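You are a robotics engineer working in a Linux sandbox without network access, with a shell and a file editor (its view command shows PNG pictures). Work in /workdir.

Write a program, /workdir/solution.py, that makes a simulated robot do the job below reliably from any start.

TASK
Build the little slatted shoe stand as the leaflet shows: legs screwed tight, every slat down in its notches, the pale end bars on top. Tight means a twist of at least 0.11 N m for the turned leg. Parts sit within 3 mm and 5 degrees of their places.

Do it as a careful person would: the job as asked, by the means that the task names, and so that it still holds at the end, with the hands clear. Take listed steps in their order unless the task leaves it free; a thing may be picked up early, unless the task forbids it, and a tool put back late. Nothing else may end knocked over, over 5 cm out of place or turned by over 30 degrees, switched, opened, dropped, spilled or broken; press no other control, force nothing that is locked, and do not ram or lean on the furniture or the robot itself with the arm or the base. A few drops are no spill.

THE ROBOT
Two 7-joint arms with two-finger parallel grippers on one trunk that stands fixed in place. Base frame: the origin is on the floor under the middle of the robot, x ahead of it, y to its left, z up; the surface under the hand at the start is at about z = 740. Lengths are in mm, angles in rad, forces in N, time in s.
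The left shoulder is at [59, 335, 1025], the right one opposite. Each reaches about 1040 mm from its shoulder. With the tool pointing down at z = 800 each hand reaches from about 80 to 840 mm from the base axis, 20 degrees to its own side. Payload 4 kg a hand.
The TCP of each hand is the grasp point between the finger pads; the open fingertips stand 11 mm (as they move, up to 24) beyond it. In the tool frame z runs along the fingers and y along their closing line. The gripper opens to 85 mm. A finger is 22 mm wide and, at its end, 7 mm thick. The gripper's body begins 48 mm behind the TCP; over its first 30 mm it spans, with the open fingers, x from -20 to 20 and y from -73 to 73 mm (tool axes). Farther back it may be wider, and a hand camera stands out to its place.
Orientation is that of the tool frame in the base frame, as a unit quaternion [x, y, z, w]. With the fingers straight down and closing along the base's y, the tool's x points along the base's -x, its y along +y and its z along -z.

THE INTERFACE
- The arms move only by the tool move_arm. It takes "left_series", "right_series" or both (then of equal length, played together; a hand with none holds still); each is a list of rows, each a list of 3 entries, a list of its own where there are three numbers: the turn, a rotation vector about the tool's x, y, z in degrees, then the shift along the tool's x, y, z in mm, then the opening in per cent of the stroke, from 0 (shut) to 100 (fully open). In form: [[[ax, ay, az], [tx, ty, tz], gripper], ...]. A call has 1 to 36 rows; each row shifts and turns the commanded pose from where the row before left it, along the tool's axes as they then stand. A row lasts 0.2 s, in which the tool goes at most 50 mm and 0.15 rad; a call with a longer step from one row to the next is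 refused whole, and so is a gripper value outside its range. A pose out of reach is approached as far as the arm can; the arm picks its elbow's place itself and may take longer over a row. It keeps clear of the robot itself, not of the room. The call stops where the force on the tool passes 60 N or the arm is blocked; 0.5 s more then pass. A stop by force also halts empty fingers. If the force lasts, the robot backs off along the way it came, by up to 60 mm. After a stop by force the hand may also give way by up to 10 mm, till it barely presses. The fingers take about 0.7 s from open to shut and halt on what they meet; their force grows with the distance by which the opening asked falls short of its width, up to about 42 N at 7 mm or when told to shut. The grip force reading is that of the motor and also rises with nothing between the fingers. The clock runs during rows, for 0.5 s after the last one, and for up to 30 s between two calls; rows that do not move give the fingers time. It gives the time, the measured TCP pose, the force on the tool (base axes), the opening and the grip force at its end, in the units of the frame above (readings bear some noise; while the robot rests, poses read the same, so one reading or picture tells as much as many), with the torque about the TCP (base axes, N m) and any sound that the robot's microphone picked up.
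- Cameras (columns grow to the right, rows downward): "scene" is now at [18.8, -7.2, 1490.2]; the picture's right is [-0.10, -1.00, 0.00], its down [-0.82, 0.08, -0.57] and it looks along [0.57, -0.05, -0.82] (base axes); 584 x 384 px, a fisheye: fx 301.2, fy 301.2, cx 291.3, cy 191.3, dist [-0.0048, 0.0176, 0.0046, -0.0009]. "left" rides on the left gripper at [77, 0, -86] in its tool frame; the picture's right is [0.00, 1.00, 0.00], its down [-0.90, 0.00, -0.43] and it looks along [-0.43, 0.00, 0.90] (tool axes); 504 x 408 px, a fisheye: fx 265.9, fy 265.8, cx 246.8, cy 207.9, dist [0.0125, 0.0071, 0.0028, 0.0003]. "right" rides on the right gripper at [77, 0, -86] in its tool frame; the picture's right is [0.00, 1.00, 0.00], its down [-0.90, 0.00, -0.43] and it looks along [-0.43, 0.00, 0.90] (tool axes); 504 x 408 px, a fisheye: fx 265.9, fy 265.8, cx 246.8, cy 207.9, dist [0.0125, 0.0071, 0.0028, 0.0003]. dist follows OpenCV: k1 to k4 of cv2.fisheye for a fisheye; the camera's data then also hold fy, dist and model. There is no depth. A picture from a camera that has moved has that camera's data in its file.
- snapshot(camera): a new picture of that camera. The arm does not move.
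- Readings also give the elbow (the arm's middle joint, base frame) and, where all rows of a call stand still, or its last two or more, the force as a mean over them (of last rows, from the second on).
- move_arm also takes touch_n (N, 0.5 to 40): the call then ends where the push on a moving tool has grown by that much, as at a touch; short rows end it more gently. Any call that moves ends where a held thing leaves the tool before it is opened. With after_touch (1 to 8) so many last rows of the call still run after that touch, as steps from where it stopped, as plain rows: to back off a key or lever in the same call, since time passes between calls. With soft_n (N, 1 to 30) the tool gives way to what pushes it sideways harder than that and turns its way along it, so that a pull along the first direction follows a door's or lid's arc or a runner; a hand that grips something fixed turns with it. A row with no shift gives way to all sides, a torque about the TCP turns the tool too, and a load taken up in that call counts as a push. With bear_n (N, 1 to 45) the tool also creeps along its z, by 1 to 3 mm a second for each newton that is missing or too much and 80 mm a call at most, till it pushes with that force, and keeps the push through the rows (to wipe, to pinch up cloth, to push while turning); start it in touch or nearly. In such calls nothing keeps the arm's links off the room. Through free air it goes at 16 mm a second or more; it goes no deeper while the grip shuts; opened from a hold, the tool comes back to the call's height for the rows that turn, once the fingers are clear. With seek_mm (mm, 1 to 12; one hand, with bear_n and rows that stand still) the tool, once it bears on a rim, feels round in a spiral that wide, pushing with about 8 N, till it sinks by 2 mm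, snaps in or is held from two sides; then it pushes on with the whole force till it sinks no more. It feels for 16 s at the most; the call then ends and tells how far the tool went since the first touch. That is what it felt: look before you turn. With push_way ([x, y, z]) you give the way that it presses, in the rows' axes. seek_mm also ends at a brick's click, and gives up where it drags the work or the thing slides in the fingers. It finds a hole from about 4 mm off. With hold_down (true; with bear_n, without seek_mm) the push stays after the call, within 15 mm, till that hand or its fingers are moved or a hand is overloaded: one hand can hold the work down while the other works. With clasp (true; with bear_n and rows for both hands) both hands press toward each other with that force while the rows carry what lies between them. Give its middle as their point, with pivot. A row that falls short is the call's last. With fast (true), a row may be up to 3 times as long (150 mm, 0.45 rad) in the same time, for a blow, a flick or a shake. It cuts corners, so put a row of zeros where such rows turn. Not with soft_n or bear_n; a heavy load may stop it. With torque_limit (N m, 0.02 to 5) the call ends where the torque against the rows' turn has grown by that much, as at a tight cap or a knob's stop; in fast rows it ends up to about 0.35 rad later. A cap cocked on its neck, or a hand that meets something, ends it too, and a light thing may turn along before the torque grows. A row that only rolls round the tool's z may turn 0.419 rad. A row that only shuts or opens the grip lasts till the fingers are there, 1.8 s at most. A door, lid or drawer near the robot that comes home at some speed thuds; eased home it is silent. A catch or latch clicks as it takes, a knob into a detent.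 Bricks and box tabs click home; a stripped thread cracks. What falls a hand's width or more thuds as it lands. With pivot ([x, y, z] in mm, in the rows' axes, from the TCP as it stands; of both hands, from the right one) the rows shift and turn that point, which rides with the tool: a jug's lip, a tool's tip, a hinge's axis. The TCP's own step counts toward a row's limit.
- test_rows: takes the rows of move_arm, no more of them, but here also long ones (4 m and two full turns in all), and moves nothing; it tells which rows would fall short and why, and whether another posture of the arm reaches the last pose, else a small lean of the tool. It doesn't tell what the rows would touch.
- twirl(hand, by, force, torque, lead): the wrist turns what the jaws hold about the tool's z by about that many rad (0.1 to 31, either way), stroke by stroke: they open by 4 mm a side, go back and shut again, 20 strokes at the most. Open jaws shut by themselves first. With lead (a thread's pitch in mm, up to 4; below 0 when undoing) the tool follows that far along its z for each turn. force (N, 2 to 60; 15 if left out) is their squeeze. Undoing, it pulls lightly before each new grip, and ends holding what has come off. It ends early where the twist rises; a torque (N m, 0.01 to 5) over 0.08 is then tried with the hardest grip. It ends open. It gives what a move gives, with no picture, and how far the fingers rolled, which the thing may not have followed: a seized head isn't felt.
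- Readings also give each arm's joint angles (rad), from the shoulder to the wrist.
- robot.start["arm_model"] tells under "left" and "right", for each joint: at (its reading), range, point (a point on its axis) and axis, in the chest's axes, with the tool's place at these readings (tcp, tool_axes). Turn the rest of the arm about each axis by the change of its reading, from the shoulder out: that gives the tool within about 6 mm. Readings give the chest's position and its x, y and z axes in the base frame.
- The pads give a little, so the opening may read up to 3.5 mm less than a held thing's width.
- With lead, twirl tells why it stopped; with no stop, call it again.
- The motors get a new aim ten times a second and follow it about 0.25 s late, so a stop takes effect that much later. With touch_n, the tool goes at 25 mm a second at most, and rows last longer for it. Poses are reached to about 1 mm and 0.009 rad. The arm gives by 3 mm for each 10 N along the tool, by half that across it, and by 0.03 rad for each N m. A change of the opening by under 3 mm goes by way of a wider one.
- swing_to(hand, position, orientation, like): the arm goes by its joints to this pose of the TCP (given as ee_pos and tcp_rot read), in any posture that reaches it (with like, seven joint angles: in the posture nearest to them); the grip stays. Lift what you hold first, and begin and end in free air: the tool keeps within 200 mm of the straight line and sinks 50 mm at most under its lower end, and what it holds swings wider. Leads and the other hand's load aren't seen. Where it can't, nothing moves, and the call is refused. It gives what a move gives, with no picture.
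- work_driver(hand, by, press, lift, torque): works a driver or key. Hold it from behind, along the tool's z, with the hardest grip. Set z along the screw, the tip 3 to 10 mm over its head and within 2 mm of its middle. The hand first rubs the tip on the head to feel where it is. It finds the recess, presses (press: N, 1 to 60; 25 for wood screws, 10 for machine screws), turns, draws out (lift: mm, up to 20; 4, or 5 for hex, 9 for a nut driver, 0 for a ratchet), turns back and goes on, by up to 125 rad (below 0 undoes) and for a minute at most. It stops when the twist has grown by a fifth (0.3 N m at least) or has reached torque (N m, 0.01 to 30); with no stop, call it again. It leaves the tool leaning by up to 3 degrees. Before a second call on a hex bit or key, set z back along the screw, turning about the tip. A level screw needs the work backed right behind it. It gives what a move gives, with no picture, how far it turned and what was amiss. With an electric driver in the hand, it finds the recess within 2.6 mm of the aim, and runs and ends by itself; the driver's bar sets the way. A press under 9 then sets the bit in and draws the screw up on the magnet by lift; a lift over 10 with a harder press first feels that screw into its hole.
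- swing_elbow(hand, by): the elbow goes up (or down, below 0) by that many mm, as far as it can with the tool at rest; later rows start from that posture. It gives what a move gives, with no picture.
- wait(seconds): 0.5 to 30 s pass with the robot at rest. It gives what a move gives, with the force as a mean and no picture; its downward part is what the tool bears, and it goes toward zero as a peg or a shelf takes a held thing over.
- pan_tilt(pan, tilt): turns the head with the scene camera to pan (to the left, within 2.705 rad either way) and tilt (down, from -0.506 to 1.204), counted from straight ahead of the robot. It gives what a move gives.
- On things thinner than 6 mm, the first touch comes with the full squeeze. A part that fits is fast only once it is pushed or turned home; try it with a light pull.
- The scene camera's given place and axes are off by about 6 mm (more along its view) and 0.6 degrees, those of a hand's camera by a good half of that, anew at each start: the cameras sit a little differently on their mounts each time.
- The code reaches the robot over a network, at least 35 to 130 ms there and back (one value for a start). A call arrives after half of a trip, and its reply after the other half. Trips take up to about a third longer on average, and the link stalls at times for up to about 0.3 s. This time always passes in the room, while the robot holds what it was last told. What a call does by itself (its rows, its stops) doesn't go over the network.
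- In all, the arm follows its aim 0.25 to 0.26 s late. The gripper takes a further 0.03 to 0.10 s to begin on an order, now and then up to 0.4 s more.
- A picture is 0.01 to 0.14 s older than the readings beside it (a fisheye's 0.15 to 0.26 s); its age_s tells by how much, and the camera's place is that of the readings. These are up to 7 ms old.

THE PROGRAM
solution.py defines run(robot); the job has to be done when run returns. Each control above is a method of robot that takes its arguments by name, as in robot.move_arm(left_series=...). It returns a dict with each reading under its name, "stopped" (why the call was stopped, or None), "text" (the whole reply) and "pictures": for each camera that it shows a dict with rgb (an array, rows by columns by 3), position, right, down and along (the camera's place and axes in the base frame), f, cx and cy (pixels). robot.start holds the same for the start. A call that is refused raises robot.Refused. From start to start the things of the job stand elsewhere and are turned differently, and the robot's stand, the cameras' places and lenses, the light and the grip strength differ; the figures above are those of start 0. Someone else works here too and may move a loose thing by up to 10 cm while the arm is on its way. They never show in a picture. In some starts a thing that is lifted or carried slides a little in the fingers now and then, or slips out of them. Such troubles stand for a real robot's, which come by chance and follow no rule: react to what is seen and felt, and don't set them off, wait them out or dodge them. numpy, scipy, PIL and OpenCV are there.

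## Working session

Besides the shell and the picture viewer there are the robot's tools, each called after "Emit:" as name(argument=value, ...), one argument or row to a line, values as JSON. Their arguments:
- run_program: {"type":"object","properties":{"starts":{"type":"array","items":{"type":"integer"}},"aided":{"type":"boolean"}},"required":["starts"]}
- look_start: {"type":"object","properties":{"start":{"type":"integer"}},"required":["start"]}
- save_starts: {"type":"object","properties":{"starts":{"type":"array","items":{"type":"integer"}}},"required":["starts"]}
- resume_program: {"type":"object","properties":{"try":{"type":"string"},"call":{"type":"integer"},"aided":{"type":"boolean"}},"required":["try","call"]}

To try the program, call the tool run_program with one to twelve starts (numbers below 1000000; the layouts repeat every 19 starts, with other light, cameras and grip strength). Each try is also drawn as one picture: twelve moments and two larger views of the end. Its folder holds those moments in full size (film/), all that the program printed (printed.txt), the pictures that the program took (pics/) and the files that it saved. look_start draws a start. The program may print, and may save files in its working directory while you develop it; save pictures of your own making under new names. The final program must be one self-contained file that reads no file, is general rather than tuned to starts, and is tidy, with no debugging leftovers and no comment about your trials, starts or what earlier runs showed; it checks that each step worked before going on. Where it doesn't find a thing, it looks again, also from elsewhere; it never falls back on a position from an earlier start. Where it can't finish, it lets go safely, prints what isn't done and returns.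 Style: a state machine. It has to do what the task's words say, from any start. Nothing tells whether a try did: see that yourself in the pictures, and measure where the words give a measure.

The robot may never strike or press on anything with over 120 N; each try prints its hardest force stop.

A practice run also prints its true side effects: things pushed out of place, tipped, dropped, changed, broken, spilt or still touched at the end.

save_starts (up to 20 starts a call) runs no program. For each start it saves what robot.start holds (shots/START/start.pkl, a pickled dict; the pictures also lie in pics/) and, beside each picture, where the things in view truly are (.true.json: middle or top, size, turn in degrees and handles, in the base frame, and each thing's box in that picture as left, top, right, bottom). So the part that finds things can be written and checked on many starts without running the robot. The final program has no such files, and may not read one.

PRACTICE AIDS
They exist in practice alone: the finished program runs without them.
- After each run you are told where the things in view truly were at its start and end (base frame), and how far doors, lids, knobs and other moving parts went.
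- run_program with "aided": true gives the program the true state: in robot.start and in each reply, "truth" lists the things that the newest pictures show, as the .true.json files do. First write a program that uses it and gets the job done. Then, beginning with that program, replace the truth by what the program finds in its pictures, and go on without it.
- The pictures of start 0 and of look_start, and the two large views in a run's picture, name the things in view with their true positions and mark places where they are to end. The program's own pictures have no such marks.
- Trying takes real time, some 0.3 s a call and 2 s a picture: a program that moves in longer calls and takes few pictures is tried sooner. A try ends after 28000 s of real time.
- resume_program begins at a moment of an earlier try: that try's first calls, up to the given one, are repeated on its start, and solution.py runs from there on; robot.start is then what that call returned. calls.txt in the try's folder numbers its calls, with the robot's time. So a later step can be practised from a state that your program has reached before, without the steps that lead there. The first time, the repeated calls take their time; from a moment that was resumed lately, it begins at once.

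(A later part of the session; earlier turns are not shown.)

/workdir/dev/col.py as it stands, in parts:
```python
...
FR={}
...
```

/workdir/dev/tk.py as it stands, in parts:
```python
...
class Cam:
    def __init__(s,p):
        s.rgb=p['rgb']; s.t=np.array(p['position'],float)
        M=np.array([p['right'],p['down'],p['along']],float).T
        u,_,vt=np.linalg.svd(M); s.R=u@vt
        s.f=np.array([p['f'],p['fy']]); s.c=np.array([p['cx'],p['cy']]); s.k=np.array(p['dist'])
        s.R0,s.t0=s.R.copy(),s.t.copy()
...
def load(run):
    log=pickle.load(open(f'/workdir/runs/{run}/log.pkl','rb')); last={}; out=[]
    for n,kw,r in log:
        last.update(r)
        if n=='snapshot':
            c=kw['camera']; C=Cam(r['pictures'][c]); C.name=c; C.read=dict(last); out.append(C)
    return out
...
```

View /workdir/view/m.png

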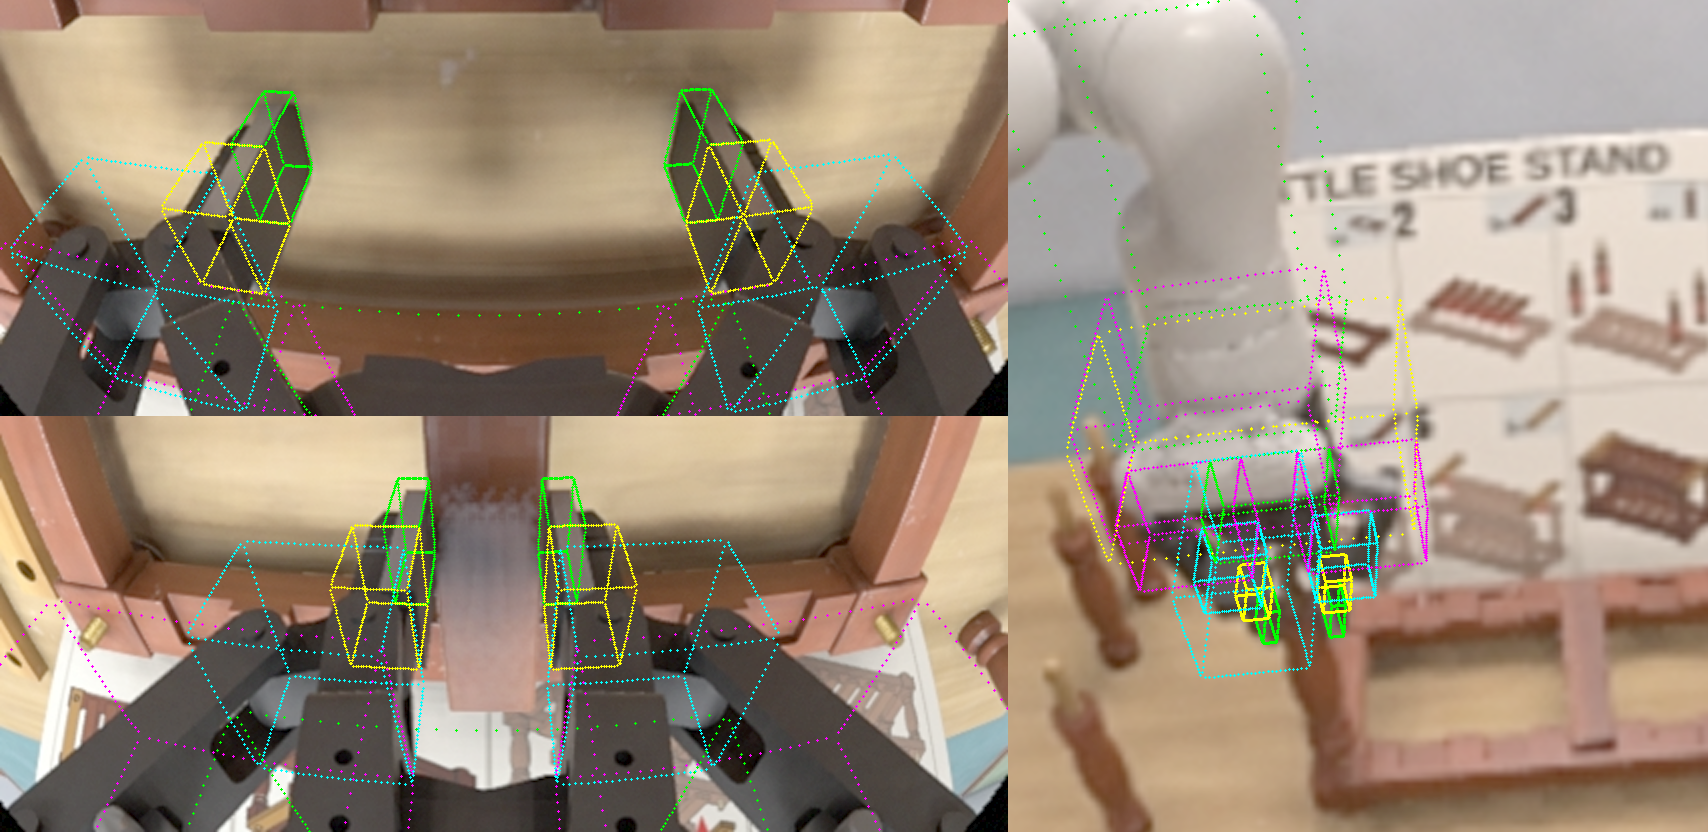

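```bash
mkdir -p /workdir/src; cd /workdir; cat > src/a_geometry.py <<'EOF'
"""Builds the little slatted shoe stand with two arms.

The hand cameras are calibrated on the base frame. Every part is found by its colour and measured
by fitting its edges to the pictures: on the table, in the hand and on the stand. A state machine
then works through the leaflet: lower slats, legs, rails, upper slats, end bars.

Lengths are in mm and angles in rad. A pose is a 4 x 4 matrix. A part's x runs along it and its z
points up; a leg's z is its axis. Poses of the stand's places are counted from the base frame, whose
origin is in its middle, level with the tops of its rails.
"""
import itertools
from dataclasses import dataclass, field

import cv2
import numpy as np
from scipy.spatial.transform import Rotation

deg = np.radians
norm = np.linalg.norm

TABLE_Z = 740.0
MAT_THICKNESS = 9.0
STUD_X, STUD_Y = 150.0, 60.0        # places of the studs, and so of the legs
BLOCK_TOP, STUD_TOP = 2.0, 14.0     # heights over the frame's origin
FRAME_HEIGHT = 38.0                 # of that origin over the mat
LEG_SHOULDER, LEG_LENGTH = 117.0, 159.0
NOTCH_DEPTH = 5.0


# ------------------------------------------------------------------------------------------ poses

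def pose(x=0.0, y=0.0, z=0.0, yaw=0.0, pitch=0.0, roll=0.0):
    result = np.eye(4)
    result[:3, :3] = Rotation.from_euler("ZYX", [yaw, pitch, roll]).as_matrix()
    result[:3, 3] = x, y, z
    return result


def from_twist(twist):
    result = np.eye(4)
    result[:3, :3] = Rotation.from_rotvec(twist[3:]).as_matrix()
    result[:3, 3] = twist[:3]
    return result


def to_twist(T):
    return np.r_[T[:3, 3], Rotation.from_matrix(T[:3, :3]).as_rotvec()]


def inverse(T):
    result = np.eye(4)
    result[:3, :3] = T[:3, :3].T
    result[:3, 3] = -T[:3, :3].T @ T[:3, 3]
    return result


def apply(T, points):
    return np.asarray(points, float) @ T[:3, :3].T + T[:3, 3]


def shifted(T, x=0.0, y=0.0, z=0.0):
    """The pose moved along the base's axes."""
    result = T.copy()
    result[:3, 3] += x, y, z
    return result


def yaw_of(T):
    return np.arctan2(T[1, 0], T[0, 0])


def tilt_of(T):
    return np.arccos(np.clip(T[2, 2], -1, 1))


def unit(vectors):
    return vectors / np.maximum(norm(vectors, axis=-1, keepdims=True), 1e-9)


def box(x0, x1, y0, y1, z0, z1):
    return np.sort(np.array([[x0, y0, z0], [x1, y1, z1]], float), axis=0)


def ray_hits(eye, points, boxes, limit=1.0, shrink=0.15):
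    """Tells which rays from the eye meet a box before `limit` times the way to their point."""
    way = points - eye
    way = np.where(np.abs(way) < 1e-9, 1e-9, way)[:, None]
    low, high = (boxes[:, 0] + shrink - eye) / way, (boxes[:, 1] - shrink - eye) / way
    enter, leave = np.minimum(low, high).max(-1), np.maximum(low, high).min(-1)
    return ((enter < leave) & (enter < limit) & (leave > 0)).any(1)


def box_distance(points, boxes):
    """Signed distance from each point to each box."""
    out = np.abs(points[:, None] - boxes.mean(1)) - (boxes[:, 1] - boxes[:, 0]) / 2
    return norm(np.maximum(out, 0), axis=-1) + np.minimum(out.max(-1), 0)


def box_skin(boxes, step):
    """Points on the faces of the boxes."""
    clouds = []
    for low, high in boxes:
        axes = [np.linspace(a, b, int(np.ceil((b - a) / step)) + 1) for a, b in zip(low, high)]
        grid = np.stack(np.meshgrid(*axes), -1).reshape(-1, 3)
        clouds.append(grid[((grid == low) | (grid == high)).any(1)])
    return np.vstack(clouds)


# ----------------------------------------------------------------------------------------- shapes

def line(start, end, count):
    """Edge samples, each a point and a direction, along a straight edge."""
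    start, end = np.array(start, float), np.array(end, float)
    share = (np.arange(count)[:, None] + 1) / (count + 1)
    return np.hstack([start + share * (end - start), np.tile(unit(end - start), (count, 1))])


def ring(x, y, z, radius, count):
    angle = np.arange(count) * 2 * np.pi / count
    cos, sin = np.cos(angle), np.sin(angle)
    return np.c_[x + radius * cos, y + radius * sin, z + 0 * cos, -sin, cos, 0 * cos]


def cuboid_edges(a, b, c, counts):
    edges = []
    for s, t in itertools.product((-1, 1), repeat=2):
        edges += [line((-a, s * b, t * c), (a, s * b, t * c), counts[0]),
                  line((s * a, -b, t * c), (s * a, b, t * c), counts[1]),
                  line((s * a, t * b, -c), (s * a, t * b, c), counts[2])]
    return edges


def notched_beam(half_length, outer, inner, top, notches):
    """Edges and boxes of a beam whose notches open toward its side at y = inner."""
    back, floor, bottom = outer + 7.6 * np.sign(inner - outer), top - NOTCH_DEPTH, top - 21.8
    edges = [line((-half_length, y, z), (half_length, y, z), 40)
             for y, z in ((outer, top), (outer, bottom), (inner, bottom))]
    boxes = [box(-half_length, half_length, outer, inner, bottom, floor),
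             box(-half_length, half_length, outer, back, bottom, top)]
    ends = np.r_[-half_length, np.c_[notches - 14, notches + 14].ravel(), half_length]
    for x0, x1 in ends.reshape(-1, 2):
        edges.append(line((x0, inner, top), (x1, inner, top), int((x1 - x0) / 5)))
        boxes.append(box(x0, x1, outer, inner, bottom, top))
    for x0, x1 in ends[1:-1].reshape(-1, 2):
        edges.append(line((x0, inner, floor), (x1, inner, floor), 5))
        for z in (top, floor):
            edges += [line((x0, inner, z), (x0, back, z), 4), line((x1, inner, z), (x1, back, z), 4),
                      line((x0, back, z), (x1, back, z), 5)]
    return edges, boxes


class Shape:
    """A thing made of boxes: its edges for the cameras and its bulk for the clearances."""

    def __init__(self, name, colour, edges, boxes, bulk=None, flips=((0, 0),)):
        self.name, self.colour = name, colour
        self.edges, self.boxes = np.vstack(edges), np.array(boxes)
        self.bulk = self.boxes if bulk is None else np.array(bulk)
        self.half = (self.bulk[:, 1].max(0) - self.bulk[:, 0].min(0)) / 2
        self.skin = box_skin(self.bulk, 7.0)
        self.flips = [pose(yaw=deg(yaw), roll=deg(roll)) for yaw, roll in flips]

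    def outline(self, eye):
        """The edge samples that an eye at this place in the shape's frame sees."""
        return self.edges[~ray_hits(eye, self.edges[:, :3], self.boxes)]

    def covers(self, eye, points):
        return ray_hits(eye, points, self.boxes, limit=np.inf, shrink=0.0)


class Turned(Shape):
    """A thing turned about its z, given by its radius at each height."""

    def __init__(self, name, colour, profile, rims, sides, bulk):
        self.heights, self.radii = np.array(profile, float).T
        self.sides = np.array(sides, float)
        rings = [ring(0, 0, z, self.radius(z), count) for z, count in rims]
        super().__init__(name, colour, rings, bulk, bulk)
        self.skin = np.vstack([ring(0, 0, z, self.radius(z), 10)[:, :3]
                               for z in np.linspace(0, self.heights[-1], 20)])

    def radius(self, z):
        return np.interp(z, self.heights, self.radii, left=0.0, right=0.0)

    def pierced(self, eye, points, distances, depth):
        path = points[:, None] + unit(eye - points)[:, None] * distances[:, None]
        return (norm(path[..., :2], axis=-1) < self.radius(path[..., 2]) - depth).any(1)

    def outline(self, eye):
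        z, radius = self.sides, self.radius(self.sides)
        slope = (self.radius(z + 1) - self.radius(z - 1)) / 2
        cosine = (radius + slope * (eye[2] - z)) / max(norm(eye[:2]), 1e-6)
        samples = [self.edges]
        for side in (-1, 1):
            angle = np.arctan2(eye[1], eye[0]) + side * np.arccos(np.clip(cosine, -1, 1))
            points = np.c_[radius * np.cos(angle), radius * np.sin(angle), z]
            along = unit(np.cross(np.c_[np.cos(angle), np.sin(angle), -slope], eye - points))
            samples.append(np.hstack([points, along])[np.abs(cosine) < 1])
        samples = np.vstack(samples)
        return samples[~self.pierced(eye, samples[:, :3], np.arange(1.5, 160, 3.0), 0.2)]

    def covers(self, eye, points):
        return self.pierced(eye, points, np.arange(-160, 160, 3.0), 0.0)


def make_frame():
    edges, boxes, bulk = [], [], []
    for s in (-1, 1):
        beam = notched_beam(STUD_X - 17.3, s * (STUD_Y + 14.85), s * (STUD_Y - 14.85), 0.0, LOWER_NOTCHES)
        edges, boxes = edges + beam[0], boxes + beam[1]
        edges += [line((s * STUD_X + side, -42.7, z), (s * STUD_X + side, 42.7, z), 14)
                  for side in (-11.85, 11.85) for z in (0.0, -21.8)]
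        boxes.append(box(s * STUD_X - 11.85, s * STUD_X + 11.85, -STUD_Y, STUD_Y, -21.8, 0))
        bulk += [box(-STUD_X, STUD_X, s * (STUD_Y - 15), s * (STUD_Y + 15), -22, 0), boxes[-1]]
    for x, y in STUDS:
        corners = [(x + i * 17.3, y + j * 17.3, BLOCK_TOP) for i, j in ((1, 1), (1, -1), (-1, -1), (-1, 1))]
        edges += [line(corners[i], corners[i - 1], 6) for i in range(4)] + [ring(x, y, STUD_TOP, 3.9, 8)]
        boxes.append(box(x - 17.3, x + 17.3, y - 17.3, y + 17.3, -24, BLOCK_TOP))
        bulk += [box(x - 17.5, x + 17.5, y - 17.5, y + 17.5, -FRAME_HEIGHT, BLOCK_TOP),
                 box(x - 4, x + 4, y - 4, y + 4, BLOCK_TOP, STUD_TOP)]
    return Shape("frame", "red", edges, boxes, bulk)


def make_rail():
    edges, boxes = notched_beam(166.9, -14.8, 14.8, 10.9, UPPER_NOTCHES)
    for s in (-1, 1):
        edges += [line((s * 166.9, -14.8, z), (s * 166.9, 14.8, z), 6) for z in (-10.9, 10.9)]
        edges.append(ring(s * STUD_X, 0, 10.9, 6.5, 14))
    return Shape("rail", "red", edges, boxes, [box(-167, 167, -15, 15, -11, 11)])


def make_leg():
    profile = [(0, 14), (11, 14), (13, 11.5), (17, 13.2), (22, 10.5), (30, 11.8), (40, 13.4), (50, 14.4),
               (60, 14.8), (70, 14.4), (80, 13.2), (90, 11.4), (95, 10.5), (99, 13.2), (104, 11.5), (105, 14),
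               (LEG_SHOULDER, 14), (LEG_SHOULDER + 0.01, 5.5), (155, 5.5), (LEG_LENGTH, 3.8)]
    rims = [(0, 28), (LEG_SHOULDER, 28), (LEG_LENGTH, 10)]
    sides = np.r_[3, 7, np.arange(32, 90, 4), 108, 111, 114, np.arange(122, 154, 4)]
    bulk = [box(-14, 14, -14, 14, 0, LEG_SHOULDER), box(-5.5, 5.5, -5.5, 5.5, LEG_SHOULDER, LEG_LENGTH)]
    return Turned("leg", "red", profile, rims, sides, bulk)


def make_leaflet():
    """The tent card as a staircase, counted from the middle of its front edge."""
    return [box(0.57 * z, 305 - 0.57 * z, -213, 213, z, z + 15) for z in range(0, 270, 15)]


LOWER_NOTCHES = 50.0 * (np.arange(5) - 2)
UPPER_NOTCHES = 44.0 * (np.arange(6) - 2.5)
STUDS = [(x, y) for y in (STUD_Y, -STUD_Y) for x in (-STUD_X, STUD_X)]
EITHER_WAY = ((0, 0), (180, 0), (0, 180), (180, 180))

FRAME, RAIL, LEG = make_frame(), make_rail(), make_leg()
SLAT = Shape("slat", "red", cuboid_edges(66.3, 12.8, 6.6, (24, 7, 2)), [box(-66.3, 66.3, -12.8, 12.8, -6.6, 6.6)],
             [box(-66.5, 66.5, -13, 13, -7, 7)], EITHER_WAY)
BAR = Shape("end bar", "pale",
            cuboid_edges(76.85, 13.8, 6.25, (26, 7, 2))
            + [ring(x, 0, z, 6.45, 14) for x in (-STUD_Y, STUD_Y) for z in (-6.25, 6.25)],
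            [box(-76.85, 76.85, -13.8, 13.8, -6.25, 6.25)], [box(-77, 77, -14, 14, -6.5, 6.5)], EITHER_WAY)
LEAFLET = Shape("leaflet", None, [np.zeros((0, 6))], make_leaflet())


@dataclass(eq=False)
class Thing:
    shape: Shape
    pose: np.ndarray

    @property
    def middle(self):
        return apply(self.pose, (0, 0, LEG_LENGTH / 2 if self.shape is LEG else 0))


def fingertip(width):
    """How far the fingertips stand beyond the TCP at this opening."""
    return np.interp(width, [14, 26, 36, 45, 60, 85], [24.2, 23.9, 22.9, 21.8, 18.9, 10.8])


def finger_boxes(width):
    tip, half = fingertip(width), width / 2
    return np.array([part for s in (-1, 1) for part in (
        box(-11, 11, s * half, s * (half + 7.2), tip - 19, tip),
        box(-11, 11, s * half, s * (half + 14), tip - 38, tip - 19),
        box(-19, 19, s * half, s * (half + 30), tip - 60, tip - 36),
        box(-20, 20, s * min(half, 22), s * 73, -80, tip - 58))] + [box(-38, 38, -45, 45, -150, -68)])


def hand_boxes(width):
    """Fingers, body, camera and wrist in the tool frame."""
    return np.vstack([finger_boxes(width), [box(-20, 20, -30, 30, -80, -48), box(-43, 43, -73, 73, -150, -78),
                                            box(20, 105, -25, 25, -115, -62), box(0, 90, -48, 48, -200, -135),
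                                            box(-48, 48, -48, 48, -350, -150)]])


EOF
cat > src/b_vision.py <<'EOF'
# ----------------------------------------------------------------------------------------- vision

def ramp(values, low, high):
    return np.clip((values - low) / (high - low), 0, 1)


def sample(image, pixels):
    """The image at these pixels, given as an array of any shape that ends in (column, row)."""
    flat = pixels.reshape(-1, 2).astype(np.float32)
    padded = np.vstack([flat, np.zeros((-len(flat) % 512, 2), np.float32)]).reshape(-1, 512, 2)
    values = cv2.remap(image, padded, None, cv2.INTER_CUBIC, borderMode=cv2.BORDER_REPLICATE)
    return values.reshape(-1, *image.shape[2:])[:len(flat)].reshape(pixels.shape[:-1] + image.shape[2:])


class View:
    """A picture with its camera. The colour maps are taken relative to the mat's colour in it."""

    def __init__(self, picture, camera, mount, mat_points, tool=None, width=None):
        self.camera, self.tool, self.width = camera, tool, width
        self.rgb = np.asarray(picture["rgb"])[..., :3]
        self.focal = np.array([picture["f"], picture["fy"]])
        self.centre = np.array([picture["cx"], picture["cy"]])
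        self.dist = np.asarray(picture["dist"], float)
        self.stated = np.eye(4)
        axes = np.array([picture["right"], picture["down"], picture["along"]], float).T
        self.stated[:3, :3] = Rotation.from_matrix(axes).as_matrix()
        self.stated[:3, 3] = picture["position"]
        self.set_mount(mount)
        self.map_colours(mat_points)

    def set_mount(self, mount):
        """Takes the camera's offset from its stated place, and marks what the fingers hide."""
        self.pose = self.stated @ mount
        self.eye = self.pose[:3, 3]
        rows, columns = np.indices(self.rgb.shape[:2])
        blind = (np.hypot(columns - self.centre[0], rows - self.centre[1]) > 1.08 * self.focal[0]).astype(np.uint8)
        if self.tool is not None:
            for part in finger_boxes(self.width):
                pixels = self.project(apply(self.tool, box_skin([part], 15.0)))
                cv2.fillConvexPoly(blind, cv2.convexHull(pixels.round().astype(np.int32)), 1)
        blind[[0, -1]] = blind[:, [0, -1]] = 1
        self.clear = cv2.dilate(blind, np.ones((7, 7), np.uint8)) == 0

    def map_colours(self, mat_points):
        logs = np.log(cv2.GaussianBlur(self.rgb.astype(np.float32), (0, 0), 0.8) + 4)
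        tints = np.dstack([logs[..., 0] - logs[..., 1], logs[..., 1] - logs[..., 2], logs[..., 1]])
        pixels = self.project(mat_points)
        seen = sample(tints, pixels[self.shows(pixels)]) if self.shows(pixels).sum() > 50 else tints[::8, ::8]
        seen = seen.reshape(-1, 3)
        tan = (seen[:, 1] > 0.12) & (seen[:, 0] > 0.05) & (seen[:, 0] < seen[:, 1] + 0.15)
        seen = seen[tan] if tan.sum() > 20 else seen
        mat = np.median(seen, axis=0)
        for reach in (0.12, 0.08, 0.05):
            near = norm(seen[:, :2] - mat[:2], axis=1) < reach
            mat = np.median(seen[near], axis=0) if near.any() else mat
        redness, yellowness, light = np.moveaxis(tints - mat, -1, 0)
        glare = ramp(-yellowness, 0.09, 0.17) * ramp(redness - 0.6 * yellowness, -0.1, -0.02)
        red = np.maximum(ramp(redness - 0.3 * np.maximum(yellowness, 0), 0.08, 0.2), glare)
        teal = ramp(-redness, 0.2, 0.35) * (1 - red)
        pale = ramp(yellowness + 0.5 * redness + 0.15 * np.clip(light, 0, 0.3), 0.08, 0.18) * (1 - red)
        self.maps = {"red": red, "pale": pale, "teal": teal,
                     "mat": 1 - ramp(np.hypot(redness, yellowness), 0.08, 0.16),
                     "rgb": self.rgb.astype(np.float32) * np.float32(140 / np.exp(mat[2]))}

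    def project(self, points):
        local = (points - self.eye) @ self.pose[:3, :3]
        radius = np.maximum(np.hypot(local[..., 0], local[..., 1]), 1e-9)
        angle = np.arctan2(radius, local[..., 2])
        bent = angle * np.polyval(np.r_[self.dist[::-1], 1], np.minimum(angle, 1.6) ** 2)
        return local[..., :2] * (bent / radius)[..., None] * self.focal + self.centre

    def shows(self, pixels):
        height, width = self.clear.shape
        return self.clear[np.clip(pixels[..., 1], 0, height - 1).astype(int),
                          np.clip(pixels[..., 0], 0, width - 1).astype(int)]

    def hidden(self, points, things):
        result = np.zeros(len(points), bool)
        for thing in things:
            back = inverse(thing.pose)
            result |= ray_hits(apply(back, self.eye), apply(back, points), thing.shape.bulk, 0.995, -1.0)
        return result

    def shadow(self, things):
        """The part of the picture that shows neither the fingers nor these things."""
        blind = np.zeros(self.clear.shape, np.uint8)
        for thing in things:
            for part in thing.shape.bulk:
                pixels = self.project(apply(thing.pose, box_skin([part], 40.0)))
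                cv2.fillConvexPoly(blind, cv2.convexHull(pixels.round().astype(np.int32)), 1)
        return self.clear & (cv2.dilate(blind, np.ones((3, 3), np.uint8)) == 0)


@dataclass
class Edges:
    """A shape's visible edge samples in one view."""
    local: np.ndarray       # points in the shape's frame
    points: np.ndarray      # and in the base frame
    pixels: np.ndarray
    normals: np.ndarray     # across the edge, in the picture
    inward: np.ndarray      # on the silhouette, 1 or -1 as the normal points into the shape or out; else 0
    crowded: np.ndarray     # another edge runs close beside it


def visible_edges(view, shape, T, others=()):
    eye = apply(inverse(T), view.eye)
    samples = shape.outline(eye)
    points = apply(T, samples[:, :3])
    keep = view.shows(view.project(points))
    keep[keep] = ~view.hidden(points[keep], others)
    local, along, points = samples[keep, :3], samples[keep, 3:], points[keep]
    pixels = view.project(points)
    tangents = unit(view.project(apply(T, local + 0.5 * along)) - pixels)
    normals = np.c_[tangents[:, 1], -tangents[:, 0]]
    across = unit(np.cross(along, local - eye)) * 0.7
    sense = np.sign(((view.project(apply(T, local + across)) - pixels) * normals).sum(1))
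    inward = sense * (shape.covers(eye, local + across).astype(int) - shape.covers(eye, local - across))
    gap = normals @ pixels.T - (normals * pixels).sum(1)[:, None]
    run = tangents @ pixels.T - (tangents * pixels).sum(1)[:, None]
    apart = norm(np.cross(local[None] - local[:, None], along[:, None]), axis=-1) > 3.5
    crowded = ((np.abs(gap) < 2.5) & (np.abs(run) < 4) & apart & (np.abs(tangents @ tangents.T) > 0.9)).any(1)
    return Edges(local, points, pixels, normals, inward, crowded)


def find_edges(view, edges, channel, reach):
    """Searches along each normal; gives the offset to the edge in pixels and how sure that is (0 to 1)."""
    if len(edges.pixels) == 0:
        return np.zeros(0), np.zeros(0)
    steps = np.arange(-reach - 1, reach + 1.01, 0.5)
    tangents = edges.normals[:, ::-1] * (1, -1)
    pixels = edges.pixels[:, None] + steps[:, None] * edges.normals[:, None]
    profile = np.mean([sample(view.maps[channel], pixels + side * tangents[:, None]) for side in (-1.2, 0, 1.2)], 0)
    change = profile[:, 2:] - profile[:, :-2]
    if channel == "rgb":
        slope = norm(change, axis=-1) / 20 * np.where(edges.crowded & (edges.inward == 0), 0, 1)[:, None]
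    else:
        slope = change * edges.inward[:, None] / 0.25
    steps, middle = steps[2:-2], slope[:, 1:-1]
    peaks = (middle >= slope[:, :-2]) & (middle > slope[:, 2:]) & view.shows(pixels[:, 2:-2])
    merit = np.where(peaks, np.clip(middle, 0, 1.5) * np.exp(-0.5 * (steps / (0.6 * reach)) ** 2), 0)
    best, row = merit.argmax(1), np.arange(len(merit))
    before, peak, after = (slope[row, best + k] for k in range(3))
    offset = steps[best] + 0.25 * np.clip((before - after) / np.minimum(before - 2 * peak + after, -1e-6), -1, 1)
    return offset, np.where(merit[row, best] > 0, ramp(peak, 0.2, 0.7), 0)


def edge_gradient(view, edges):
    """Pixels along its normal that each sample moves for a millimetre along each axis of the base."""
    moved = view.project(edges.points[:, None] + 0.1 * np.eye(3)) - edges.pixels[:, None]
    return (moved * edges.normals[:, None]).sum(-1) / 0.1


def twist_rows(T, points, gradient):
    """The same for a twist of the frame T, which carries the points."""
    local = gradient @ T[:3, :3]
    return np.hstack([local, np.cross(apply(inverse(T), points), local)])


def robust_solve(rows, offsets, sureness, scale, stiffness, drift):
    """The least squares step with Cauchy weights, pulled back toward where the search began."""
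    step = np.zeros(rows.shape[1])
    for width in (4 * scale, 2 * scale, scale, scale):
        weights = sureness / (1 + ((offsets - rows @ step) / width) ** 2) / (2 * scale) ** 2
        normal = rows.T @ (rows * weights[:, None]) + np.diag(stiffness)
        step = np.linalg.solve(normal, rows.T @ (weights * offsets) - stiffness * drift)
    return step, normal


def slack(shift, turn):
    """How far a pose may be off, in mm and degrees, as one number or one for each of its axes."""
    return np.r_[np.broadcast_to(shift, 3), deg(np.broadcast_to(turn, 3))]


COARSE = (("colour", 10), ("colour", 6), ("colour", 4), ("rgb", 3), ("rgb", 2), ("rgb", 2))
FINE = (("rgb", 4), ("rgb", 3), ("rgb", 2), ("rgb", 2))


@dataclass
class Fit:
    pose: np.ndarray
    score: float = 0.0      # share of the visible edges that were found in their place
    count: int = 0          # visible edge samples
    spread: np.ndarray = field(default_factory=lambda: np.full(6, np.inf))

    def good(self, score=0.6, count=30):
        return self.score >= score and self.count >= count


def fit(views, shape, guess, freedom, others=(), passes=COARSE):
    """Moves the shape from the guess until its edges lie on those of the pictures."""
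    T = guess
    for channel, reach in passes:
        rows, offsets, sureness, judged = [], [], [], []
        for view in views:
            edges = visible_edges(view, shape, T, others)
            offset, sure = find_edges(view, edges, shape.colour if channel == "colour" else channel, reach)
            rows.append(twist_rows(T, edges.points, edge_gradient(view, edges)))
            offsets.append(offset)
            sureness.append(sure)
            judged.append(~edges.crowded | (edges.inward != 0))
        rows, offsets, sureness, judged = (np.concatenate(each) for each in (rows, offsets, sureness, judged))
        if judged.sum() < 8:
            return Fit(T)
        step, normal = robust_solve(rows, offsets, sureness, reach / 5, freedom ** -2.0, to_twist(inverse(guess) @ T))
        T = T @ from_twist(step)
    found = sureness * (1 - ramp(np.abs(offsets - rows @ step), 0.7, 1.4))
    return Fit(T, found[judged].mean(), int(judged.sum()), np.sqrt(np.diag(np.linalg.inv(normal))))


def calibrate(views, frame, others):
    """Fits the frame and each hand camera's offset on its mount to views from many sides."""
    cameras = sorted({view.camera for view in views})
    mounts = {camera: np.eye(4) for camera in cameras}
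    freedom = np.r_[slack((30, 30, 5), (0.01, 0.01, 10)), np.tile(slack(4, 0.5), len(cameras))]
    for channel, reach in (("red", 12), ("red", 8), ("red", 5), ("rgb", 3), ("rgb", 3), ("rgb", 2), ("rgb", 2)):
        rows, offsets, sureness = [], [], []
        for view in views:
            edges = visible_edges(view, FRAME, frame, others)
            gradient = edge_gradient(view, edges)
            block = np.zeros((len(gradient), len(freedom)))
            column = 6 + 6 * cameras.index(view.camera)
            block[:, :6] = twist_rows(frame, edges.points, gradient)
            block[:, column:column + 6] = -twist_rows(view.pose, edges.points, gradient)
            offset, sure = find_edges(view, edges, channel, reach)
            rows.append(block)
            offsets.append(offset)
            sureness.append(sure)
        drift = np.r_[np.zeros(6), np.concatenate([to_twist(mounts[camera]) for camera in cameras])]
        step, _ = robust_solve(np.vstack(rows), np.concatenate(offsets), np.concatenate(sureness), reach / 5,
                               freedom ** -2.0, drift)
        frame = frame @ from_twist(step[:6])
        for i, camera in enumerate(cameras):
            mounts[camera] = mounts[camera] @ from_twist(step[6 + 6 * i:12 + 6 * i])
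        for view in views:
            view.set_mount(mounts[view.camera])
    return frame, mounts


class Chart:
    """A grid over the table into which the views' colour maps are drawn from above."""

    def __init__(self, low, high, cell):
        self.low, self.cell = np.array(low, float), cell
        self.grid = np.stack(np.meshgrid(*[np.arange(a, b, cell) for a, b in zip(low, high)], indexing="ij"), -1)

    def layers(self, views, masks, channel, z):
        """The colour map of each view at height z; NaN where that view can't tell."""
        points = np.dstack([self.grid, np.full(self.grid.shape[:2], z)])
        result = []
        for view, mask in zip(views, masks):
            pixels = view.project(points).astype(np.float32)
            seen = cv2.remap(mask.astype(np.uint8), pixels, None, cv2.INTER_NEAREST) > 0
            seen &= norm(points[..., :2] - view.eye[:2], axis=-1) < 1.7 * (view.eye[2] - z)
            result.append(np.where(seen, cv2.remap(view.maps[channel], pixels, None, cv2.INTER_LINEAR), np.nan))
        return np.array(result, np.float32)

    def hull(self, views, masks, channel, z):
        """Where the views agree that the colour fills that place."""
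        layers = np.sort(self.layers(views, masks, channel, z), axis=0)
        count = (~np.isnan(layers)).sum(0)
        lenient = np.take_along_axis(layers, (count[None] >= 4).astype(int), 0)[0]
        return np.nan_to_num((layers[0] + lenient) / 2)

    def matches(self, image, terms, floor, limit, turns=60):
        """Places (x, y, yaw) where a template fits; a term is (weight, length, width, x, y) of a patch."""
        size = int(np.ceil(np.hypot(*image.shape))) + 20
        best, best_yaw = np.full(image.shape, -1, np.float32), np.zeros(image.shape)
        for yaw in np.arange(turns) * np.pi / turns:
            turn = cv2.getRotationMatrix2D((image.shape[1] / 2, image.shape[0] / 2), -np.degrees(yaw), 1)
            turn[:, 2] += (size - np.array(image.shape[::-1])) / 2
            turned, merit = cv2.warpAffine(image, turn, (size, size)), 0
            for weight, length, width, x, y in terms:
                mean = cv2.blur(turned, (int(width / self.cell) | 1, int(length / self.cell) | 1))
                merit = merit + weight * np.roll(mean, (-round(x / self.cell), -round(y / self.cell)), (0, 1))
            merit = cv2.warpAffine(merit, turn, image.shape[::-1], flags=cv2.INTER_LINEAR | cv2.WARP_INVERSE_MAP)
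            best_yaw[merit > best] = yaw
            best = np.maximum(best, merit)
        found = []
        while len(found) < limit and best.max() > floor:
            cell = np.unravel_index(best.argmax(), best.shape)
            found.append((*self.grid[cell], best_yaw[cell]))
            local = (self.grid - self.grid[cell]) @ pose(yaw=best_yaw[cell])[:2, :2]
            best[(np.abs(local[..., 0]) < 0.45 * terms[0][1] + 8) & (np.abs(local[..., 1]) < 16)] = -1
        return found


def stick_template(length, width):
    return [(1.0, length - 8, width - 8, 0, 0)] + [term for s in (-1, 1) for term in (
        (-0.3, length, 6, 0, s * (width / 2 + 6)), (-0.2, 8, width, s * (length / 2 + 8), 0))]


FRAME_TEMPLATE = [(0.5, 320, 22, 0, STUD_Y), (0.5, 320, 22, 0, -STUD_Y), (0.25, 18, 130, STUD_X, 0),
                  (0.25, 18, 130, -STUD_X, 0), (-0.8, 240, 50, 0, 0), (-0.2, 14, 130, 185, 0),
                  (-0.2, 14, 130, -185, 0)]


EOF
cat > dev/lib.py <<'EOF'
import sys,glob,pickle,json,time
sys.path.insert(0,'/workdir/dev')
for f in sorted(glob.glob('/workdir/src/*.py')): exec(compile(open(f).read(),f,'exec'))
np.set_printoptions(precision=2,suppress=True,linewidth=200)
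def save(name,im):
    if im.dtype!=np.uint8: im=(np.clip(np.nan_to_num(im),0,1)*255).astype(np.uint8)
    cv2.imwrite('/workdir/view/'+name,cv2.cvtColor(im,cv2.COLOR_RGB2BGR) if im.ndim==3 else im)
def zoom(im,k): return cv2.resize(im,None,fx=k,fy=k,interpolation=cv2.INTER_CUBIC)
MP=np.stack(np.meshgrid(np.arange(300,750,12.),np.arange(-450,450,12.),[749.]),-1).reshape(-1,3)
def views_of(run,mounts=None):
    log=pickle.load(open(f'/workdir/runs/{run}/log.pkl','rb')); last={}; out=[]
    for n,kw,r in log:
        last.update(r)
        if n=='snapshot':
            c=kw['camera']; T=w=None
            if c!='scene':
                T=np.eye(4); T[:3,:3]=Rotation.from_quat(last[c+'_tcp_rot']).as_matrix(); T[:3,3]=last[c+'_ee_pos']; w=last[c+'_width']
            out.append(View(r['pictures'][c],c,(mounts or {}).get(c,np.eye(4)),MP,T,w))
    return out,log
def truth(i):
    seen={}
    for c in ['scene','left','right']:
        for t in json.load(open(f'/workdir/shots/{i%19}/pics/000_{c}.true.json'))['things']: seen[tuple(t['centre'])]=t
    return list(seen.values())
def overlay(v,things,k=2,im=None,col=(0,255,0),others=()):
    im=zoom(v.rgb,k) if im is None else im
    for t in things:
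        e=visible_edges(v,t.shape,t.pose,others)
        for u in e.pixels: cv2.circle(im,(int((u[0]+.5)*k*4-2),int((u[1]+.5)*k*4-2)),4,col,-1,cv2.LINE_AA,2)
    return im
def ps(T): return '%.1f %.1f %.1f | %.1f %.1f %.1f'%(*T[:3,3],*Rotation.from_matrix(T[:3,:3]).as_euler('ZYX',degrees=True))
EOF
cat > dev/t1.py <<'EOF'
from lib import *
from col import FR
import lib; save=lib.save
out=[]
for i in (0,5,8,11,14,15):
    V,log=views_of(f'006_start{i}'); t0=time.time()
    ch=Chart((250,-450),(900,450),3.0); s=V[0]
    x,y,yaw=ch.matches(ch.hull([s],[s.clear],'red',785),FRAME_TEMPLATE,0.5,1)[0]
    f=fit([s],FRAME,pose(x,y,787,yaw),slack((20,20,.01),(.01,.01,5)),passes=COARSE[1:4]); t1=time.time()
    cal=V[5:10]+V[14:19]
    F,m=calibrate(cal,f.pose,[]); t2=time.time()
    for v in V[1:]: v.set_mount(m[v.camera])
    print(i,FR[i],'coarse',ps(f.pose),'%.2f'%f.score,'cal',ps(F),{k:(to_twist(v)*[1,1,1,57.3,57.3,57.3]) for k,v in m.items()},'%.1f %.1f'%(t1-t0,t2-t1))
    fs=[fit([v],FRAME,F,slack((5,5,3),(.01,.01,2)),passes=FINE) for v in V[1:]]
    print('   ',np.array([g.score for g in fs]),np.array([norm(g.pose[:3,3]-F[:3,3]) for g in fs]))
    pickle.dump((F,m),open(f'/workdir/dev/cal{i}.pkl','wb'))
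    ch=Chart(F[:2,3]-(340,640),F[:2,3]+(300,640),2.0); H=V[1:]
    fr=Thing(FRAME,F); lf=Thing(LEAFLET,pose(F[0,3]+87,F[1,3],749))
    M=[v.shadow([fr,lf]) for v in H]
    im=np.dstack([ch.hull(H,M,'red',756),ch.hull(H,M,'pale',756),ch.hull(H,M,'teal',740)]); out.append(im[::-1,::-1])
save('m.png',np.vstack([np.hstack(out[j:j+2]) for j in (0,2,4)]))
EOF
cd dev; python3 t1.py
```

```text
0 (617.0, -17) coarse 614.4 -14.2 787.0 | 90.2 -0.0 0.0 0.83 cal 617.0 -17.1 785.4 | 90.0 0.0 -0.0 {'left': array([ 0.82,  3.61, -2.33,  0.08, -0.09, -0.09]), 'right': array([ 1.98, -0.59,  4.57, -0.25, -0.07,  0.25])} 1.2 6.1
    [0.8  0.79 0.85 0.81 0.84 0.87 0.89 0.83 0.91 0.71 0.67 0.85 0.84 0.71 0.85 0.85 0.8  0.9 ] [1.59 0.73 0.8  1.49 0.73 0.2  0.33 0.7  0.25 0.49 0.83 1.25 0.47 1.54 0.37 0.23 0.86 0.19]
5 (567.0, -17) coarse 554.1 -28.1 787.0 | 89.2 -0.0 0.0 0.85 cal 565.6 -16.4 785.2 | 89.8 -0.0 0.0 {'left': array([ 0.86,  0.1 ,  6.22, -0.07,  0.29,  0.14]), 'right': array([-1.29,  2.4 ,  0.96, -0.4 , -0.3 ,  0.04])} 0.8 5.3
    [0.69 0.81 0.82 0.81 0.84 0.87 0.86 0.88 0.9  0.65 0.75 0.77 0.69 0.68 0.78 0.83 0.75 0.88] [1.35 0.95 1.62 0.8  0.98 0.24 0.09 0.41 0.36 1.02 1.84 1.68 1.3  2.03 0.76 0.49 1.05 0.08]
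8 (667.0, -67) coarse 674.1 -73.4 787.0 | 90.5 0.0 -0.0 0.86 cal 666.0 -67.4 784.7 | 90.1 0.0 0.0 {'left': array([-2.03, -1.03, -0.43, -0.13, -0.01, -0.35]), 'right': array([ 0.99,  3.01, -6.35, -0.13,  0.2 , -0.2 ])} 0.9 5.2
    [0.76 0.87 0.89 0.81 0.89 0.9  0.89 0.87 0.92 0.6  0.61 0.83 0.76 0.85 0.84 0.79 0.78 0.92] [1.42 1.3  1.21 1.34 1.05 0.36 0.45 0.47 1.11 0.93 0.51 1.38 1.12 1.45 0.39 0.61 0.2  0.53]
11 (517.0, -67) coarse 509.8 -61.8 787.0 | 89.4 -0.0 -0.0 0.79 cal 516.6 -67.4 785.7 | 90.3 -0.0 0.0 {'left': array([-0.66,  1.78,  2.33, -0.11,  0.26, -0.42]), 'right': array([-1.11,  0.6 ,  3.84,  0.04,  0.19, -0.22])} 0.9 4.6
    [0.69 0.79 0.78 0.74 0.78 0.85 0.79 0.81 0.87 0.77 0.88 0.89 0.85 0.84 0.88 0.94 0.85 0.96] [3.06 2.82 0.47 1.53 0.42 0.22 0.35 0.61 0.2  2.11 1.72 1.7  1.9  1.15 0.52 0.47 0.47 0.4 ]
14 (567.0, -67) coarse 566.3 -65.3 787.0 | 89.8 -0.0 0.0 0.88 cal 565.0 -67.1 785.3 | 90.1 0.0 0.0 {'left': array([-4.35, -5.46, -0.09,  0.09,  0.05,  0.25]), 'right': array([ 0.46,  1.51,  1.68, -0.26,  0.21,  0.13])} 1.3 5.2
    [0.64 0.72 0.8  0.72 0.78 0.83 0.79 0.72 0.88 0.77 0.74 0.9  0.87 0.86 0.9  0.91 0.83 0.95] [1.28 1.66 1.13 1.03 0.74 0.42 0.32 0.35 0.78 1.14 1.14 0.64 0.49 0.96 0.75 0.69 0.5  0.51]
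15 (517.0, 33) coarse 515.0 34.4 787.0 | 89.9 0.0 0.0 0.87 cal 515.3 33.3 785.2 | 89.9 0.0 0.0 {'left': array([ 0.14, -2.72, -8.44, -0.09, -0.43, -0.32]), 'right': array([-0.93, -2.52, -4.99,  0.18,  0.01,  0.09])} 1.3 6.8
    [0.64 0.68 0.74 0.7  0.7  0.77 0.72 0.66 0.84 0.76 0.79 0.94 0.9  0.9  0.94 0.93 0.89 0.97] [1.38 1.47 1.75 1.41 0.41 0.29 0.79 0.41 1.02 2.24 2.96 1.28 1.41 0.3  0.43 0.39 0.23 0.18]
```

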